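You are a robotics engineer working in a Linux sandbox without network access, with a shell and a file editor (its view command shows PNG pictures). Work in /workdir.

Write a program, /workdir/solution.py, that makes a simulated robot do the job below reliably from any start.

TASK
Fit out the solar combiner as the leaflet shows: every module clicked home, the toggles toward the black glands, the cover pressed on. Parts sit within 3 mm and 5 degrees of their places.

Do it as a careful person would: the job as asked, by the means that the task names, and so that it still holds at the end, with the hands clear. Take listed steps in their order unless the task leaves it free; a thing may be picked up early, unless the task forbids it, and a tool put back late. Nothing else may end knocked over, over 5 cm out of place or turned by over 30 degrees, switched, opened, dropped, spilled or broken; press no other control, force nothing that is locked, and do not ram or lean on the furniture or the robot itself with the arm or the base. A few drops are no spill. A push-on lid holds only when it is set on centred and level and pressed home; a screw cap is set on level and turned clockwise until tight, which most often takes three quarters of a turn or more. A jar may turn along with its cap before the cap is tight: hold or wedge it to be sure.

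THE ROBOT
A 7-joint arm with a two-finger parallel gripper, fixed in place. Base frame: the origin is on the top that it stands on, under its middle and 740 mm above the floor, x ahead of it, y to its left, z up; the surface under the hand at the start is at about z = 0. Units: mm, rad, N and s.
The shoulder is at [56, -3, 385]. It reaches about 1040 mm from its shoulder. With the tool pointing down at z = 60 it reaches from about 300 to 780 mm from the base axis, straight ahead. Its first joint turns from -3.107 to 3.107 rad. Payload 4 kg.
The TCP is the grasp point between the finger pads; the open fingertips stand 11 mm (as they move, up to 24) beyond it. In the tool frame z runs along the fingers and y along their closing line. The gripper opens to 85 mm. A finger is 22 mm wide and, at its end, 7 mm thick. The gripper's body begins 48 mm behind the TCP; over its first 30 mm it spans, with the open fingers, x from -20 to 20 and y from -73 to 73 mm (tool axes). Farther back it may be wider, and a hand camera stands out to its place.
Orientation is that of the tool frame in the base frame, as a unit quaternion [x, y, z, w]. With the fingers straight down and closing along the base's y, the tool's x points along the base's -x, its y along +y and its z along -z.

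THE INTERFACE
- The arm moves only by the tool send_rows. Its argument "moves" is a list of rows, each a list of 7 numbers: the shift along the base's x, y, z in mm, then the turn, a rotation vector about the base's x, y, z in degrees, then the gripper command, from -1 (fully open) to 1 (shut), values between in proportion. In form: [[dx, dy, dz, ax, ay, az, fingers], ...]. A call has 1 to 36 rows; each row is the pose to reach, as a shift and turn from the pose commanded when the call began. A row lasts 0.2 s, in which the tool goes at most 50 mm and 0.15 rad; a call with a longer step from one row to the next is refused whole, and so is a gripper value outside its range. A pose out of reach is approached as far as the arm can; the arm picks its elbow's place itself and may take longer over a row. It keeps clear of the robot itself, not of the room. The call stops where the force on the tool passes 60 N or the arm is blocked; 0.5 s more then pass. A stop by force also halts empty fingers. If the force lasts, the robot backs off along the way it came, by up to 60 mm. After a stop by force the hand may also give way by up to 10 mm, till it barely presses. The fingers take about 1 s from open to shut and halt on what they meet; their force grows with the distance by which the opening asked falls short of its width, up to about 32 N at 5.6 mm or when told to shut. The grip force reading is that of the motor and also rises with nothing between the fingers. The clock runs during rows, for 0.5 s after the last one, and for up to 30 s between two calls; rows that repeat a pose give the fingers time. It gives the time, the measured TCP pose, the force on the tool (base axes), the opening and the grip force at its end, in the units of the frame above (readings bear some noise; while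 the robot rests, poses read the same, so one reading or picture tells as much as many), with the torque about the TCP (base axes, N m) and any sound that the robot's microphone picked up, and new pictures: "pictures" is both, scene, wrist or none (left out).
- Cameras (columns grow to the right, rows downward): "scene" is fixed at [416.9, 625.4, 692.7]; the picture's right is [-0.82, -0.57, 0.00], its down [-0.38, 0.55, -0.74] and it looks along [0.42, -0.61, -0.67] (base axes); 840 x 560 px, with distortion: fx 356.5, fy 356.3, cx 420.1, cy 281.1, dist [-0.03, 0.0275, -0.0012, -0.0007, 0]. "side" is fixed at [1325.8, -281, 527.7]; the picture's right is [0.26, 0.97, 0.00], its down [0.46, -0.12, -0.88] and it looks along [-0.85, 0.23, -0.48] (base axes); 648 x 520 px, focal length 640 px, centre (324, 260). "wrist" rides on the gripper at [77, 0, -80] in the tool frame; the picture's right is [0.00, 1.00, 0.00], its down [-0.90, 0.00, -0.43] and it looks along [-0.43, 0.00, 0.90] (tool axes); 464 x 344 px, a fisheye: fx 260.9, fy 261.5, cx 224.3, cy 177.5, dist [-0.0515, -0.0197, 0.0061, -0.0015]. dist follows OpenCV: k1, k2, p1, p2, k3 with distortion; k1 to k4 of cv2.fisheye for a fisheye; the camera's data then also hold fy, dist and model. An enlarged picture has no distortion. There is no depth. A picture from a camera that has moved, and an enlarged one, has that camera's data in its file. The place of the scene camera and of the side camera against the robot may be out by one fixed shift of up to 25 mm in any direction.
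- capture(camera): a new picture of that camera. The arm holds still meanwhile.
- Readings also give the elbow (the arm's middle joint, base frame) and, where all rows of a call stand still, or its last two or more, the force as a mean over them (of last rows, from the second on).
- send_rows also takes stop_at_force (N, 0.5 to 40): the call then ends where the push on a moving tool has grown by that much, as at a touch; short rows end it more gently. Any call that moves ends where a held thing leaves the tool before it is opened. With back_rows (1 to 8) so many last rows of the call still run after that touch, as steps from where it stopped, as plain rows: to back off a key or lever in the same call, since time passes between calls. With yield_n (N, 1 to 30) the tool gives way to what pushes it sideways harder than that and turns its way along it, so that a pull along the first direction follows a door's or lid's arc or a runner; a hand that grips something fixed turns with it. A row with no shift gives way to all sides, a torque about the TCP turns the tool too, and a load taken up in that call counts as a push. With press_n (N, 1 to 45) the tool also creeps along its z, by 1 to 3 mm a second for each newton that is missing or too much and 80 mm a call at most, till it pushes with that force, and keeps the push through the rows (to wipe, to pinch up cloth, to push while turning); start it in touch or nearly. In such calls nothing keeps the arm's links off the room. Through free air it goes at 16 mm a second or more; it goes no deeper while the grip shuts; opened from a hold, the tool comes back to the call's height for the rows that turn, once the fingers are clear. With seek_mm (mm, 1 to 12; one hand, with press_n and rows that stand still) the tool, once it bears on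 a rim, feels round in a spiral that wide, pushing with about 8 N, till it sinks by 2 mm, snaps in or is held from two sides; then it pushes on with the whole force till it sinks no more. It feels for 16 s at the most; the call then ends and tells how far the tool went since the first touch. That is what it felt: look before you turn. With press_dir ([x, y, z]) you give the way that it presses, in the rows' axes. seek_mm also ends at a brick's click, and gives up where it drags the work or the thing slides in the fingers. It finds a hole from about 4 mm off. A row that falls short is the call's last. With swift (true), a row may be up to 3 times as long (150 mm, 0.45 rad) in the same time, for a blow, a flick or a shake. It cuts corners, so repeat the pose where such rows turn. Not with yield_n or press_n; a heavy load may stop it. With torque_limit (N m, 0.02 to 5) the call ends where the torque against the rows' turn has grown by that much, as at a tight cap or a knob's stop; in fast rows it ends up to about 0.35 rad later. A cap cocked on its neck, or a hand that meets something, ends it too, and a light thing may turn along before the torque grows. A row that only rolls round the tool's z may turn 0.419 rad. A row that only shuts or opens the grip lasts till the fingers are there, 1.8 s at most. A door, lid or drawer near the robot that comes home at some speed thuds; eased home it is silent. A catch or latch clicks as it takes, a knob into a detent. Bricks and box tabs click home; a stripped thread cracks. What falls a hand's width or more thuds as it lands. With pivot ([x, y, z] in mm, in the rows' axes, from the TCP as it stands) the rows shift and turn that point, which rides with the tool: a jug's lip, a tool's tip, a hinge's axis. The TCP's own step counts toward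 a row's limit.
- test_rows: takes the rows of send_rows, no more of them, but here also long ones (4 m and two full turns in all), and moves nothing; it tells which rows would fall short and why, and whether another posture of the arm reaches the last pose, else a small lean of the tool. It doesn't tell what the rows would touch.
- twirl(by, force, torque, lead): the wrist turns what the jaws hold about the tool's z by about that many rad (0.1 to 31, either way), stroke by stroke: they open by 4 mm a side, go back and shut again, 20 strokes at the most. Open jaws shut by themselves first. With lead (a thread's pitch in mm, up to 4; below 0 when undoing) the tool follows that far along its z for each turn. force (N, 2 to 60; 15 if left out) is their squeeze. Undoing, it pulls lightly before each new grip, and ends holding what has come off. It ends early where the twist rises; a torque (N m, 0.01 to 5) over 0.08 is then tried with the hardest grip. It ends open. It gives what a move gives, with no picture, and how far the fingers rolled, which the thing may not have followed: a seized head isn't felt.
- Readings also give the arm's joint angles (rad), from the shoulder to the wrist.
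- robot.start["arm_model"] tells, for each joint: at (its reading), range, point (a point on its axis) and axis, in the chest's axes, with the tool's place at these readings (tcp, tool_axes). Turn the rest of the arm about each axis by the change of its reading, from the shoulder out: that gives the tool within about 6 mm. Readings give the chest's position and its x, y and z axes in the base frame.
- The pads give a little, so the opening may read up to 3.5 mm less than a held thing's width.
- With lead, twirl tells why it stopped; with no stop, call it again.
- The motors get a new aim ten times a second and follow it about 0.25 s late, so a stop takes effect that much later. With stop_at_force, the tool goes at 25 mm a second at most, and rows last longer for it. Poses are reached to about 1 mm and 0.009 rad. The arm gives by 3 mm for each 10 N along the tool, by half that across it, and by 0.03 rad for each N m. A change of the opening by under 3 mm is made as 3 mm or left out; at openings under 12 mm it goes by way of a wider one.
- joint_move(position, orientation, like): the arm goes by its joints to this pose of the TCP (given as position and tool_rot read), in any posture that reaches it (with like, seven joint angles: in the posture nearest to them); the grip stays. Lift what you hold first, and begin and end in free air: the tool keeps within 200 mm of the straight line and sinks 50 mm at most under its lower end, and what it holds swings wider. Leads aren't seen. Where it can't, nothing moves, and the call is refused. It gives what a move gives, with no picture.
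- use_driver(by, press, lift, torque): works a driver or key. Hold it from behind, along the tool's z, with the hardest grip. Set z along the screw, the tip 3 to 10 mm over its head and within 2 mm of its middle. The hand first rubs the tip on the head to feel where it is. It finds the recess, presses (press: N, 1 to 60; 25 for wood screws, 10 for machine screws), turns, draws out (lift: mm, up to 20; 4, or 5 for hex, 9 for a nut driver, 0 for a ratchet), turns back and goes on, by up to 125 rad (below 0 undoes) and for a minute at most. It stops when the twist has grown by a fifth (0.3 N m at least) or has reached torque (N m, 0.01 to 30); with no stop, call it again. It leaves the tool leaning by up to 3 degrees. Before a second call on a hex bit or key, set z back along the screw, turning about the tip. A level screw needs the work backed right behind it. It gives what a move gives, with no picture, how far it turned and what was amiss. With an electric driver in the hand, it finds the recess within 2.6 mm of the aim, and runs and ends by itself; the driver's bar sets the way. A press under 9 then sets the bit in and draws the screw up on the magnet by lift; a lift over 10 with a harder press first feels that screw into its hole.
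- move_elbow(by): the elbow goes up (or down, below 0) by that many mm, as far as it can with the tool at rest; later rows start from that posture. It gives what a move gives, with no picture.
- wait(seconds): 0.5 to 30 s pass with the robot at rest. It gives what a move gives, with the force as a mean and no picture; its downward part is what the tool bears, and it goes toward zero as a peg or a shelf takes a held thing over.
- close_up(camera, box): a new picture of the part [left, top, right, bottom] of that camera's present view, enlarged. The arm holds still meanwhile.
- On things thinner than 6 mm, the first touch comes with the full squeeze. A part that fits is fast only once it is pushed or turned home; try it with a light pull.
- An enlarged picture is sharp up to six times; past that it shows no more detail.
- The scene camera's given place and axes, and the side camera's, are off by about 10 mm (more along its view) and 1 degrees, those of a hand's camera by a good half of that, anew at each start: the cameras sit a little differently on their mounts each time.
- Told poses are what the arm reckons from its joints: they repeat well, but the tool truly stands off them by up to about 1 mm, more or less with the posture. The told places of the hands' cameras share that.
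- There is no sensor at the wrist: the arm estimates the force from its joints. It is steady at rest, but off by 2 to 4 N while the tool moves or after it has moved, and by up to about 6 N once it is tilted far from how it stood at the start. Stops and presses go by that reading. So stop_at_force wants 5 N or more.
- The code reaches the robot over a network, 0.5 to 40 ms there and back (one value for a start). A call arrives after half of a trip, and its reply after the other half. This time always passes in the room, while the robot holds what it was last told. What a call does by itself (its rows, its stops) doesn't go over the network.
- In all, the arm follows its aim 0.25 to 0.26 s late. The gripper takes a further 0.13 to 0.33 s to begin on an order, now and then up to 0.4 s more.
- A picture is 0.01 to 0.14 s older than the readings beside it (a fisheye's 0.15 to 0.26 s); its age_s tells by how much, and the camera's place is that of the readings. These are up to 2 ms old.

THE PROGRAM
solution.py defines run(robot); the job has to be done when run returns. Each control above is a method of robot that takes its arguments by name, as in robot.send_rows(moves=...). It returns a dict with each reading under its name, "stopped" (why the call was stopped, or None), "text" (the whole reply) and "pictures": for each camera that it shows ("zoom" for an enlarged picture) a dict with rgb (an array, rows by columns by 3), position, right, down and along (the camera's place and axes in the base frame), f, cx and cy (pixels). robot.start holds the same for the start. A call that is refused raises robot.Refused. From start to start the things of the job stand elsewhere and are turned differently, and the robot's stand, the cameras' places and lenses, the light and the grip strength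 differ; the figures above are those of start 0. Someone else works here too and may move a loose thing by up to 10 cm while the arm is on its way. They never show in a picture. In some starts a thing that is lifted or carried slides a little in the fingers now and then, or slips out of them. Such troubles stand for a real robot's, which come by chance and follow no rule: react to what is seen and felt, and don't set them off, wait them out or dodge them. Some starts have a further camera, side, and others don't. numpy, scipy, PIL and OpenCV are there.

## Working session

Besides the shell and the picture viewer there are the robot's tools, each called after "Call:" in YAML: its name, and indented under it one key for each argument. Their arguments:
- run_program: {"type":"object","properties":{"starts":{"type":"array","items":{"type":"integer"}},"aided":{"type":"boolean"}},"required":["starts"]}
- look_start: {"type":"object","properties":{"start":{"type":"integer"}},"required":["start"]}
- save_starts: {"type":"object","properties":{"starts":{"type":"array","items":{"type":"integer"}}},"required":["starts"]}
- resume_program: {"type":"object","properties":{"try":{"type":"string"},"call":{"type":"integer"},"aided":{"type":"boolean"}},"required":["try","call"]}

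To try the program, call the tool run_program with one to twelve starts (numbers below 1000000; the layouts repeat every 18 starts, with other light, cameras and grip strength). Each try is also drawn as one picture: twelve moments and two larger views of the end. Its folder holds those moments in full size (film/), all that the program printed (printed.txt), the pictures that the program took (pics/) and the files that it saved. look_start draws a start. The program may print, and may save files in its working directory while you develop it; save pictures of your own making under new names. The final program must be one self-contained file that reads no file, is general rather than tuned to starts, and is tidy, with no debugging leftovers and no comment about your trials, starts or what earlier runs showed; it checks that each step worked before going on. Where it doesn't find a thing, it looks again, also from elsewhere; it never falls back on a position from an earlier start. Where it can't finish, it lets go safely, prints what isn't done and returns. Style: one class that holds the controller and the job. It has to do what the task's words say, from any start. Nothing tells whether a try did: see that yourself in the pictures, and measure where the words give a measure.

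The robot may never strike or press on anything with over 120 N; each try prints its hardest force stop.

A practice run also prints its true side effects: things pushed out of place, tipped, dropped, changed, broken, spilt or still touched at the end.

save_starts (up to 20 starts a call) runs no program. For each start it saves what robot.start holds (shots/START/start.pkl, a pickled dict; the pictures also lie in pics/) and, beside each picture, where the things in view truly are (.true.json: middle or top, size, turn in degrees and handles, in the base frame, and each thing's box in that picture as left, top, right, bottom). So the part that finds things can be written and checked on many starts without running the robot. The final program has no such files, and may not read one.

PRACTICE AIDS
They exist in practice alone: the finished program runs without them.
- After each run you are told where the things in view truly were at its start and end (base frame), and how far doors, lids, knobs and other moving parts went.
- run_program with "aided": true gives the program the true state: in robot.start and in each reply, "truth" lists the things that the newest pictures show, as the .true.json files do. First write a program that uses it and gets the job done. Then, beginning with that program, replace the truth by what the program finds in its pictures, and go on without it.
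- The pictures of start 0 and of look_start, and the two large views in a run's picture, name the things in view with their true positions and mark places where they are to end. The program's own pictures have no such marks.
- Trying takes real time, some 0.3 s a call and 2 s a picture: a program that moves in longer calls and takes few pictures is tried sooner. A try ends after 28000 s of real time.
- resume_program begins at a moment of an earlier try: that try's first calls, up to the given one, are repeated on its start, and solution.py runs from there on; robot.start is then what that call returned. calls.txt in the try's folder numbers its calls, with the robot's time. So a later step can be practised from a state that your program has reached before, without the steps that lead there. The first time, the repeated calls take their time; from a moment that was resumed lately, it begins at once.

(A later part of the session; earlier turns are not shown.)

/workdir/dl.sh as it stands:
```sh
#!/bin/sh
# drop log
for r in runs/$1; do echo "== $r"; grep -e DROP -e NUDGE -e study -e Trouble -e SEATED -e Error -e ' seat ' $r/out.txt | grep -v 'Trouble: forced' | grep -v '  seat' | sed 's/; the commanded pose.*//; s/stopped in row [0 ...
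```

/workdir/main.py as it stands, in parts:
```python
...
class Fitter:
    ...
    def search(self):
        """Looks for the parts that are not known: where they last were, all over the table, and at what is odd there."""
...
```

```bash
cd /workdir && ./dl.sh '044_start10[689]' 110 | grep -v -e "held thing left" | sed 's/Trouble: /T:/' | awk '{printf "%s | ", $0} END {print ""}' | sed 's/== runs/\n== /g; s/ study /s/g; s/\.0,/,/g; s/\.0\]/]/g; s/  */ /g' | cut -c1-4200; python3 - <<'E'
import glob,re
n=c=0
for f in sorted(glob.glob('/workdir/runs/0[234]*/out.txt')):
    t=open(f).read()
    for m in re.finditer(r'push_home\n((?:(?!push_home|PICK).*\n)*?).*SEATED (.*)',t):
        n+=1
        if not re.search('snap|click',m.group(1)): c+=1; print(f[14:-8],m.group(2),end='; ')
print(n,c)
E
```

```text
== /044_start106 | 110s[-64. -5. 20.] [('break:le(414,111)1.08*', (1), [-50, 32, 36], 95, (1.7))] OK OK OK | 320 DROP breaker descent 39 | 355s[-9. 0. 20.] [('break:up(457,125)1.03*', (1), [-9, 12, 45], 8, (1.4))] | 379s[-231. -241. 20.] [('break:le(388,-266)1.01*', (0), [-334, -216, 9], 90, (0.9))] OK | 497 DROP isolator travel [-10. 45.] | 531s[ 9. 44. 20.] [('isola:fr(369,253)0.98*', (1), [19, 164, 34], 133, (1.4))] | T:the fingers did not close on the isolator as they should. | 577s[ 19. 164. 35.] [('isola:fr(369,253)1.06*', (1), [19, 164, 34], 133, (1.4))] | T:the fingers did not close on the isolator as they should. | 623s[ 19. 164. 35.] [('isola:fr(369,253)1.02*', (1), [20, 164, 35], 133, (1.4))] | T:the fingers did not close on the isolator as they should. | 669s[ 20. 164. 35.] [('isola:fr(369,253)1.03*', (1), [20, 164, 34], 133, (1.4))] | T:the fingers did not close on the isolator as they should. | 715s[ 20. 164. 35.] [('isola:fr(369,253)1.05*', (1), [20, 164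, 35], 133, (1.4))] | 770s[-176. -248. 20.] [('isola:ba(386,-275)0.76*', (0), [-342, -221, 40], 90, (1.4))] OK | 904 DROP surge base descent 77 | 939s[54. -0. 20.] [('surge:up(509,162)0.82', (1), [54, 0, 28], 0, (1.6))] OK | 1101 DROP cartridge descent 80 | 1136s[45. -0. 20.] [('cartr:le(514,167)0.99*', (1), [61, 0, 37], 90, (1.1))] OK | 1285s[-129. -256. 20.] [('cartr:le(556,-153)0.83', (0), [-136, -255, 9], 90, (1.1))] | 1343 DROP cartridge travel [ 22. -24.] | 1352s[ 83. -22. 20.] [('cartr:le(595,221)0.71', (0), [157, -18, 9], 90, (1.2))] | 1415s[-107. -210. 20.] [('cartr:up(549,-122)0.99*', (0), [-118, -228, 21], 0, (1.1))] OK | 1536 DROP end stop descent 35 | 1571s[76. -0. 20.] [('end s:up(524,176)0.82', (1), [75, 0, 24], 0, (1.8))] OK | 1666 DROP cover descent 53 | 1701s[ 0. -0. 20.] [('cover:up(471,123)0.83', (1), [-0, -0, 62], 0, (3.1))] OK | 
== /044_start108 | 69 DROP breaker travel [-24. -55.] | 107s[-90. -60. 20.] [('break:ri(752,131)0.88*', (0), [-60, -279, 8], 91, (1.7))] | 129s[-218. -141. 20.] [('break:le(783,-88)1.09*', (0), [-237, -145, 9], 90, (0.7))] OK OK OK | 322s[ -45. -227. 20.] [('break:le(712,91)1.07*', (0), [-60, -222, 9], 90, (0.9))] | 347s[ -76. -235. 20.] [('break:le(717,103)1.05*', (0), [-55, -234, 9], 90, (0.4))] | 366s[ -56. -234. 20.] [('break:le(716,102)1.04*', (0), [-55, -233, 9], 90, (0.4))] | 415s[ -62. -262. 20.] [('break:up(743,111)1.11*', (0), [-68, -258, 36], 0, (1.1))] | 431 DROP breaker descent 37 | 468s[-9. 0. 20.] [('break:up(501,-44)0.95*', (1), [-6, 22, 45], 8, (0.8))] OK | 590s[ -33. -231. 20.] [('isola:up(735,117)1.04*', (0), [-58, -257, 36], 0, (1.5))] | 610 DROP isolator descent 91 | 647s[18. 0. 20.] [('isola:up(499,-11)0.97*', (1), [19, 0, 42], 0, (1.2))] | T:the isolator has moved in the fingers. OK | 804 DROP surge base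 descent 65 | 842s[54. 0. 20.] [('surge:up(479,19)0.73', (1), [54, -7, 31], 8, (1.1))] OK | 992 DROP cartridge travel [-56. 33.] | 1001s[-18. 34. 20.] [('cartr:fr(412,-143)0.69', (0), [-13, 155, 23], 90, (0.7))] OK | 1125 DROP cartridge travel [ -8. -17.] | 1162s[ 52. -17. 20.] [('cartr:ba(503,56)0.93*', (1), [63, -50, 51], 90, (1.3))] OK | 1342s[ -11. -210. 20.] [('end s:up(668,118)0.91', (0), [-10, -210, 17], 0, (1.0))] | 1360 DROP end stop travel [20. 24.] | 1397s[92. 23. 20.] [('end s:ov(433,7)0.73', (1), [79, 35, 25], 169, (1.2))] | T:the fingers did not close on the end stop as they should. | 1440s[79. 34. 25.] [('end s:ov(432,8)0.70', (1), [79, 35, 25], 169, (1.2))] | T:the fingers did not close on the end stop as they should. | 1483s[79. 35. 25.] [('end s:ov(432,8)0.73', (1), [79, 34, 25], 169, (1.3))] | 1536s[-198. 115. 20.] [('end s:le(590,-179)0.76', (0), [-164, 55, 5], 90, (0.9))] OK | 1629s[ 187. -165. 20.] [('cover:up(495,226)0.70', (0), [188, -165, 38], 0, (1.3))] | 1650 DROP cover travel [-33. -56.] | 1687s[-33. -53. 20.] [('cover:up(569,36)0.66', (1), [2, -82, 69], 35, (2.5))] | T:the cover is not where it was. | 1727s[ 2. -82. 69.] [('cover:up(570,37)0.72', (1), [2, -84, 68], 31, (4.1))] | 1749s[ 212. -219. 20.] [('cover:up(518,274)0.78', (0), [206, -214, 38], 0, (2.1))] OK | 
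== /044_start109 | 73 DROP breaker descent 27 | 111s[-63. 0. 20.] [('break:up(542,145)0.97*', (1), [-63, 0, 42], 0, (1.2))] OK OK OK | 264 DROP breaker travel [-16. -4.] | 302s[-28. -7. 20.] [('break:ri(568,35)1.07*', (1), [-88, 109, 27], 114, (1.1))] | 336s[210. 116. 38.] [('cover:up(271,29)0.70', (0), [209, 116, 38], 0, (1.8))] OK | 452 DROP isolator travel [ 25. -20.] | 489s[ 42. -22. 20.] [('isola:up(439,167)0.98*', (1), [41, -22, 58], 16, (1.1))] OK | 634s[-124. -380. 18.] [] | 690 DROP surge base descent 19 | 729s[53. -0. 20.] [('surge:up(425,144)0.80', (1), [55, 0, 29], 0, (0.8))] OK | 829s[ 345. -125. 20.] [('cartr:le(134,268)0.99', (0), [346, -123, 9], 90, (0.4))] | 886 DROP cartridge descent 47 | 923s[45. 0. 20.] [('cartr:up(436,145)1.13*', (1), [44, -0, 50], 0, (1.3))] OK | 1043 DROP cartridge descent 60 | 1080s[63. 0. 20.] [('cartr:up(419,144)1.12*', (1), [61, 1, 50], 0, (1.4))] | T:the cartridge has moved in the fingers. | 1143s[-213. 10. 20.] [('cartr:le(605,166)0.75', (0), [-125, -22, 9], 90, (2.4))] | 1186s[212. 117. 36.] [('cover:up(270,29)0.84', (0), [210, 116, 38], 0, (1.6))] OK | 1286s[-234. 110. 20.] [('end s:le(739,-21)0.86', (0), [-259, 165, 5], 90, (0.5))] | 1367 DROP end stop travel [13. 4.] | 1376s[83. 6. 20.] [('end s:fr(348,114)0.66', (0), [132, 31, 23], 90, (5.7))] | 1382s[132. 31. 23.] [('end s:fr(348,114)0.84', (0), [132, 31, 23], 90, (5.7))] OK | 1534 DROP cover travel [-11. -26.] | 1572s[-17. -22. 20.] [('cover:up(472,180)0.70', (1), [7, -35, 72], 13, (2.4))] | T:the cover is not where it was. | 1612s[ 7. -35. 72.] [('cover:up(473,178)0.75', (1), [7, -33, 72], 17, (2.9))] | T:the cover is not where it was. | 1653s[ 7. -33. 72.] [('cover:up(473,181)0.72', (1), [7, -36, 72], 10, (2.9))] | T:the cover is not where it was. | 1694s[ 6. -36. 72.]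 [('cover:up(473,180)0.75', (1), [7, -35, 71], 12, (2.8))] | T:the cover is not where it was. | 1734s[ 7. -35. 72.] [('cover:up(472,178)0.72', (1), [7, -33, 72], 16, (2.8))] | T:the cover is not where it was. | 1775s[ 7. -34. 72.] [('cover:up(472,179)0.75', (1), [7, -34, 72], 14, (2.8))] | T:the cover is not where it was. | 1815s[ 7. -34. 72.] [('cover:up(473,182)0.72', (1), [7, -37, 71], 10, (3.8))] | T:the cover is not where it was. | 1855s[ 6. -37. 71.] [('cover:up(473,180)0.71', (1), [7, -35, 71], 13, (2.9))] | T:the cover is not where it was. | 1896s[ 7. -35. 71.] [('cover:up(473,180)0.74', (1), [7, -36, 72], 12, (2.7))] | T:the cover is not where it was. | 1939s[ 7. -36. 72.] [('cover:up(473,181)0.73', (1), [7, -36, 71], 11, (3.1))] | T:the cover is not where it was. | 1979s[ 7. -36. 71.] [('cover:up(473,180)0.74', (1), [7, -36, 72], 12, (2.8))] | T:the cover is not where it was. | 2022s[ 7. -36. 72.] [('cover:up(473,182)0.70', (1), [6, -37, 71], 9, (4.2))] | T:the cover is not where it was. | 2062s[ 6. -37. 71.] [('cover:up(473,180)0.74', (1), [7, -35, 72], 12, (2.8))] | T:the cover is not where it was. | 2102s[ 7. -35. 72.] [('cover:up(473,179)0.73', (1), [7, -34, 72], 14, (2.6))] | T:the cover is not where it was. | 2143s[ 7. -34. 72.] [('cover:up(474,180)0.74', (1), [6, -36, 72], 12, (2.9))] | T:the cover is not where it was. | 2187s[ 6. -36. 72.] [('cover:up(476,178)0.67', (1), [4, -34, 72], 18, (4.2))] | T:the cover is not where it was. | 2228s[ 4. -34. 72.] [('cover:up(473,179)0.74', (1), [7, -34, 72], 15, (2.8))] | T:the cover is not where it was. | 2268s[ 7. -34. 72.] [('cover:up(473,178)0.74', (1), [7, -33, 72], 17, (2.9))] | T:the cover is not where it was. | 2308s[ 7. -33. 72.] [('cover:up(473,181)0.73', (1), [7, -36, 72], 11, (2.6))] | T:the cover is not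 where it was. | 2348s[ 7. -36. 72.] [('cover:up(473,179)0.73', (1), [7, -34, 72], 14, (2.8))] | T:the cover is not where it was. | 2389s[ 7. -34. 72.] [('cover:up(474,183)0.69', (1), [6, -38, 71], 7, (4.4))] | T:the cover is not where it was. | 2429s[ 6. -38. 71.] [('cover:up(472,180)0.74', (1), [7, -35, 72], 12, (2.8))] | T:the cover is not where it was. | 2470s[ 8. -35. 72.] [('cover:up(473,177)0.74', (1), [7, -32, 73], 18, (3.5))] | T:the cover is not where it was. | 2511s[ 7. -32. 73.] [('cover:up(473,182)0.67', (1), [7, -37, 71], 9, (3.7))] | T:the cover is not where it was. | 2551
044_start107 end stop; 387 1
```

```bash
cd /workdir && wc -l src/*.py && cat src/p1.py
```

```text
  279 src/p1.py
  625 src/p2.py
  205 src/p3.py
  307 src/p4.py
  398 src/p5.py
 1814 total
"""Fits out the solar combiner: breakers, isolator, surge base, cartridges, end stop and cover.

Lengths are in mm and forces in N. A pose is a 4x4 matrix, in the robot's base frame unless said
otherwise. The frame of the box, and of each part as it sits in the box, has x along the rail
toward the end stop, y away from the glands and z up, from the middle of its underside.
"""
import itertools
from collections import Counter
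from contextlib import suppress
from dataclasses import dataclass
from functools import lru_cache
from types import SimpleNamespace

import cv2
import numpy as np
from scipy.fft import irfft2, next_fast_len, rfft2
from scipy.ndimage import uniform_filter
from scipy.optimize import least_squares
from scipy.spatial.transform import Rotation

UP = np.array([0.0, 0.0, 1.0])


# ---------------------------------------------------------------- poses

def frame(axes=np.eye(3), origin=(0, 0, 0)):
    pose = np.eye(4)
    pose[:3, :3], pose[:3, 3] = axes, origin
    return pose


def shift(x=0.0, y=0.0, z=0.0):
    return frame(origin=(x, y, z))


def turn(x=0.0, y=0.0, z=0.0):
    """A turn by a rotation vector in degrees."""
    return frame(cv2.Rodrigues(np.radians([x, y, z]))[0])


def about_z(angle):
    c, s = np.cos(angle), np.sin(angle)
    return np.array([[c, -s, 0], [s, c, 0], [0, 0, 1]])


def about_y(angle):
    c, s = np.cos(angle), np.sin(angle)
    return np.array([[c, 0, s], [0, 1, 0], [-s, 0, c]])


def twist(values):
    """A pose from a shift and a rotation vector in degrees."""
    return shift(*values[:3]) @ turn(*values[3:])


def inv(pose):
    return frame(pose[:3, :3].T, -pose[:3, :3].T @ pose[:3, 3])


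def apply(pose, points):
    return np.asarray(points, float) @ pose[:3, :3].T + pose[:3, 3]


def rotvec(axes):
    return Rotation.from_matrix(axes).as_rotvec(degrees=True)


def near(first, second, distance, angle):
    """Whether two poses differ by less than a distance and an angle in degrees."""
    return bool(np.linalg.norm(first[:3, 3] - second[:3, 3]) < distance
                and np.sum(first[:3, :3] * second[:3, :3]) > 1 + 2 * np.cos(np.radians(angle)))


def unit(vector):
    return vector / np.linalg.norm(vector, axis=-1, keepdims=True)


def wrap(angle):
    return (angle + np.pi) % (2 * np.pi) - np.pi


def heading(vector):
    return np.degrees(np.arctan2(vector[1], vector[0]))


# ---------------------------------------------------------------- shapes

def blocks(*rows):
    """Rows of (x0, x1, y0, y1, z0, z1) as an array of low and high corners."""
    return np.array([row[:6] for row in rows], float).reshape(-1, 3, 2).transpose(0, 2, 1)


def pair(x0, x1, y0, y1, *rest):
    return [(x0, x1, y0, y1, *rest), (x0, x1, -y1, -y0, *rest)]


def module(half, toggle, colour):
    return [*pair(-half, half, 17.85, 40, 0, 5, 'white'), (-half, half, -40, 40, 5, 44, 'white'),
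            (-half, half, -22.5, 22.5, 44, 64, 'white'), (-toggle, toggle, -17, -7, 64, 70.7, colour)]


SHAPES = {
    'box': [(-98, 98, -68, 68, 0, 5.1, 'case'), *pair(-98, 98, 61.1, 68, 5.1, 25.2, 'case'),
            (91.1, 98, -61.1, 61.1, 5.1, 25.2, 'case'), (-98, -91.1, -61.1, 61.1, 5.1, 25.2, 'case'),
            *pair(-94.3, 94.3, 61.1, 64.2, 25.2, 31.5, 'case'),
            (91.1, 94.3, -61.1, 61.1, 25.2, 31.5, 'case'), (-94.3, -91.1, -61.1, 61.1, 25.2, 31.5, 'case'),
            (-76.2, 87.7, -17.2, 17.2, 5.1, 11.9, 'case'), (-75.3, 84.05, 44, 58.15, 5.1, 5.2, 'label'),
            *pair(98, 113.9, 36.3, 53.8, 0, 3.4, 'case'), *pair(-113.9, -98, 36.3, 53.8, 0, 3.4, 'case'),
            (-84.8, -76.2, -22.3, 22.3, 5.1, 39.7, 'black'),
            *[(x - 8, x + 8, -85, -68, 5, 21, 'gland') for x in (-66, -33, 0, 33, 66)]],
    'breaker': module(8.8, 5.7, 'blue'),
    'isolator': module(17.8, 14.1, 'red'),
    'surge base': [*pair(-17.8, 17.8, 17.85, 40, 0, 5, 'slate'), (-17.8, 17.8, -40, 40, 5, 22, 'slate'),
                   *pair(-17.8, 17.8, 23, 40, 22, 44, 'slate')],
    'cartridge': [(-8.85, 8.85, -22.5, 22.5, 0, 42, 'orange'), (-5, 5, -4, 4, 42, 42.1, 'green')],
    'end stop': [*pair(-4.5, 4.5, 17.8, 22.5, 0, 5, 'yellow'), (-4.5, 4.5, -22.5, 22.5, 5, 33, 'yellow')],
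    'cover': [(-98, 98, -68, 68, 0, 63, 'glass'), (-25, 25, -7, 7, 63, 77, 'handle')],
    'leaflet foot': [(-250, 250, -50, 50, -1, 0, 'table'), (-210, 210, 0, 50, 0, 1, 'white')],
}
BLOCKS = {kind: blocks(*rows) for kind, rows in SHAPES.items()}
COLOURS = {kind: np.array([row[6] for row in rows]) for kind, rows in SHAPES.items()}
CORNERS = np.array(list(itertools.product((0, 1), repeat=3)))
RESTS = {'upright': turn(), 'left': turn(y=-90), 'right': turn(y=90),
         'front': turn(x=-90), 'back': turn(x=90), 'over': turn(x=180)}

ONE_WAY_ROUND = ('breaker', 'isolator')
QUARTER_TURNS = Rotation.create_group('O').as_matrix()


@dataclass(eq=False)
class Part:
    """A part, how well it last matched a picture, and whether its toggle or window has been seen."""
    kind: str
    pose: np.ndarray
    merit: float = 1.0
    marked: bool = False
    inspected: bool = False

    @property
    def centre(self):
        return apply(self.pose, middle(self.kind))

    @property
    def astray(self):
        """Whether it leans, or lies on something other than the table."""
        return abs(self.pose[2, :3]).max() < np.cos(np.radians(3)) or lowest(self.kind, self.pose) > 3


def opaque(kind):
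    return BLOCKS[kind][COLOURS[kind] != 'glass']


def corners(parts):
    return parts[:, None, 0] + CORNERS * (parts[:, None, 1] - parts[:, None, 0])


@lru_cache(maxsize=None)
def middle(kind):
    return (BLOCKS[kind][:, 0].min(0) + BLOCKS[kind][:, 1].max(0)) / 2


def lowest(kind, pose):
    return apply(pose, corners(BLOCKS[kind]))[..., 2].min()


@lru_cache(maxsize=None)
def height(kind, rest):
    """How high the middle of a part is in a rest."""
    return -lowest(kind, RESTS[rest] @ shift(*-middle(kind)))


def resting(kind, rest, yaw, spot):
    """The pose of a part that rests on the table with its middle over the spot."""
    return frame(about_z(np.radians(yaw)), (spot[0], spot[1], height(kind, rest))) @ RESTS[rest] @ shift(*-middle(kind))


def rest_of(pose):
    return max(RESTS, key=lambda rest: RESTS[rest][2, :3] @ pose[2, :3])


def alike(kind, pose):
    """The poses in which a part looks and fits the same."""
    return [pose] if kind in ONE_WAY_ROUND else [pose, pose @ turn(z=180)]


def placed(parts, pose):
    """Blocks at a pose, as rows of middle, half size and axes."""
    axes = np.broadcast_to(pose[:3, :3].ravel(), (len(parts), 9))
    return np.c_[apply(pose, parts.mean(1)), (parts[:, 1] - parts[:, 0]) / 2, axes]


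TABLE = placed(blocks((-2000, 2000, -2000, 2000, -100, 0)), np.eye(4))


def inside(points, parts):
    return ((points[..., None, :] > parts[:, 0]) & (points[..., None, :] < parts[:, 1])).all(-1).any(-1)


def clearance(first, second, limit=40.0):
    """The gap between two sets of placed blocks by separating axes, up to the limit."""
    axes = second[:, 6:].reshape(-1, 3, 3)
    offset = first[:, None, :3] - second[None, :, :3]
    outside = np.maximum(abs(np.einsum('abi,bij->abj', offset, axes)) - second[None, :, 3:6], 0)
    i, j = np.nonzero(np.linalg.norm(outside, axis=2) - np.linalg.norm(first[:, None, 3:6], axis=2) < limit)
    if len(i) == 0:
        return limit
    a, b = first[i, 6:].reshape(-1, 3, 3).transpose(0, 2, 1), axes[j].transpose(0, 2, 1)
    tests = np.concatenate([a, b, np.cross(a[:, :, None], b[:, None]).reshape(-1, 9, 3)], axis=1)
    gaps = (abs(tests @ offset[i, j][..., None]) - abs(tests @ a.transpose(0, 2, 1)) @ first[i, 3:6, None]
            - abs(tests @ b.transpose(0, 2, 1)) @ second[j, 3:6, None])[..., 0]
    size = np.linalg.norm(tests, axis=2)
    return min(limit, np.where(size > 0.01, gaps / np.maximum(size, 0.01), -np.inf).max(1).min())


# ---------------------------------------------------------------- the robot

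SHOULDER = np.array([60.0, 0.0, 384.8])
UPPER_ARM, FOREARM, HAND = 420.8, 314.3, 309.5
JOINT_LIMITS = np.array([2.9, 2.1, 2.9, 2.48, 2.6, 1.98, 2.9])
FULLY_OPEN = 85.0
STAND = blocks((-105, 121, -133, 216, 69, 101), (-110, 115, -100, 100, 0, 69), (-105, -30, 130, 205, 101, 1200),
               *[(10, 110, -50, 50, z, z + 85) for z in range(101, 440, 85)])
DOWN = frame(np.diag([1.0, -1.0, -1.0]))
HAND_BODY = blocks((-38, 38, -42, 42, -110, -48), (-20, 20, -73, 73, -78, -48), (38, 97, -20, 20, -116, -73),
                   (-54, -28, -30, 30, -119, -78), (-47, 47, -47, 47, -355, -110), (0, 82, -47, 47, -165, -135))


def fingertip(width):
    """How far the fingertips stand beyond the TCP at an opening."""
    return np.sqrt(57.5 ** 2 - (width / 2 - 5.7) ** 2) - 33


def fingers(narrow, wide):
    """The room that pads and links take, in the tool frame, between two openings."""
    far, near = fingertip(narrow), fingertip(wide)
    return blocks(*pair(-11, 11, narrow / 2, wide / 2 + 7.5, near - 20, far),
                  *pair(-13, 13, narrow / 2, wide / 2 + 15, near - 38, far - 20),
                  *pair(-20, 20, narrow / 2, wide / 2 + 30, -48, far - 37), (-20, 20, -wide / 2, wide / 2, -60, -45))


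def links(q):
    """Poses of the upper arm (at the shoulder), the forearm (at the elbow) and the tool."""
    upper = about_z(q[0]) @ about_y(q[1])
    fore = upper @ about_z(-q[2]) @ about_y(q[3])
    tool = fore @ about_z(-q[4]) @ about_y(q[5]) @ about_z(np.pi - q[6])
    elbow = SHOULDER + UPPER_ARM * upper[:, 2]
    return (frame(upper, SHOULDER), frame(fore, elbow),
            frame(tool, elbow + FOREARM * fore[:, 2] + HAND * tool[:, 2]))


def posture(tool):
    """Joint angles that put the tool at a pose with the elbow as upright as may be, or None."""
    reach = tool[:3, 3] - HAND * tool[:3, 2] - SHOULDER
    length = np.linalg.norm(reach)
    if not 255 < length < 730:
        return None
    along = reach / length
    up = unit(UP - along * along[2])
    side = unit(np.array([along[1], -along[0], 0]))
    flat = np.arctan(tool[:3, 2] @ side / (tool[:3, 2] @ up + 1e-9))
    foot = (UPPER_ARM ** 2 - FOREARM ** 2 + length ** 2) / (2 * length)
    for swivel in (0, np.clip(flat, -0.3, 0.3), 0.3, -0.3, 0.6, -0.6):
        elbow = foot * along + np.sqrt(UPPER_ARM ** 2 - foot ** 2) * (up * np.cos(swivel) + side * np.sin(swivel))
        q1, q2 = np.arctan2(elbow[1], elbow[0]), np.arccos(elbow[2] / UPPER_ARM)
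        if elbow[:2] @ reach[:2] < 0:
            q1, q2 = wrap(q1 + np.pi), -q2
        upper = about_z(q1) @ about_y(q2)
        fore = upper.T @ (reach - elbow) / FOREARM
        q3, q4 = -np.arctan2(fore[1], fore[0]), np.arccos(min(fore[2], 1))
        hand = (upper @ about_z(-q3) @ about_y(q4)).T @ tool[:3, :3]
        q5, q6 = -np.arctan2(hand[1, 2], hand[0, 2]), np.arccos(min(hand[2, 2], 1))
        q7 = np.pi - np.arctan2(hand[2, 1], -hand[2, 0])
        if abs(q5) > 2:
            q5, q6, q7 = q5 + np.pi, -q6, q7 + np.pi
        q = wrap(np.array([q1, q2, q3, q4, q5, q6, q7]))
        if (abs(q) < JOINT_LIMITS).all() and (abs(q6) > 0.2 or swivel == flat):
            return q
    return None
```

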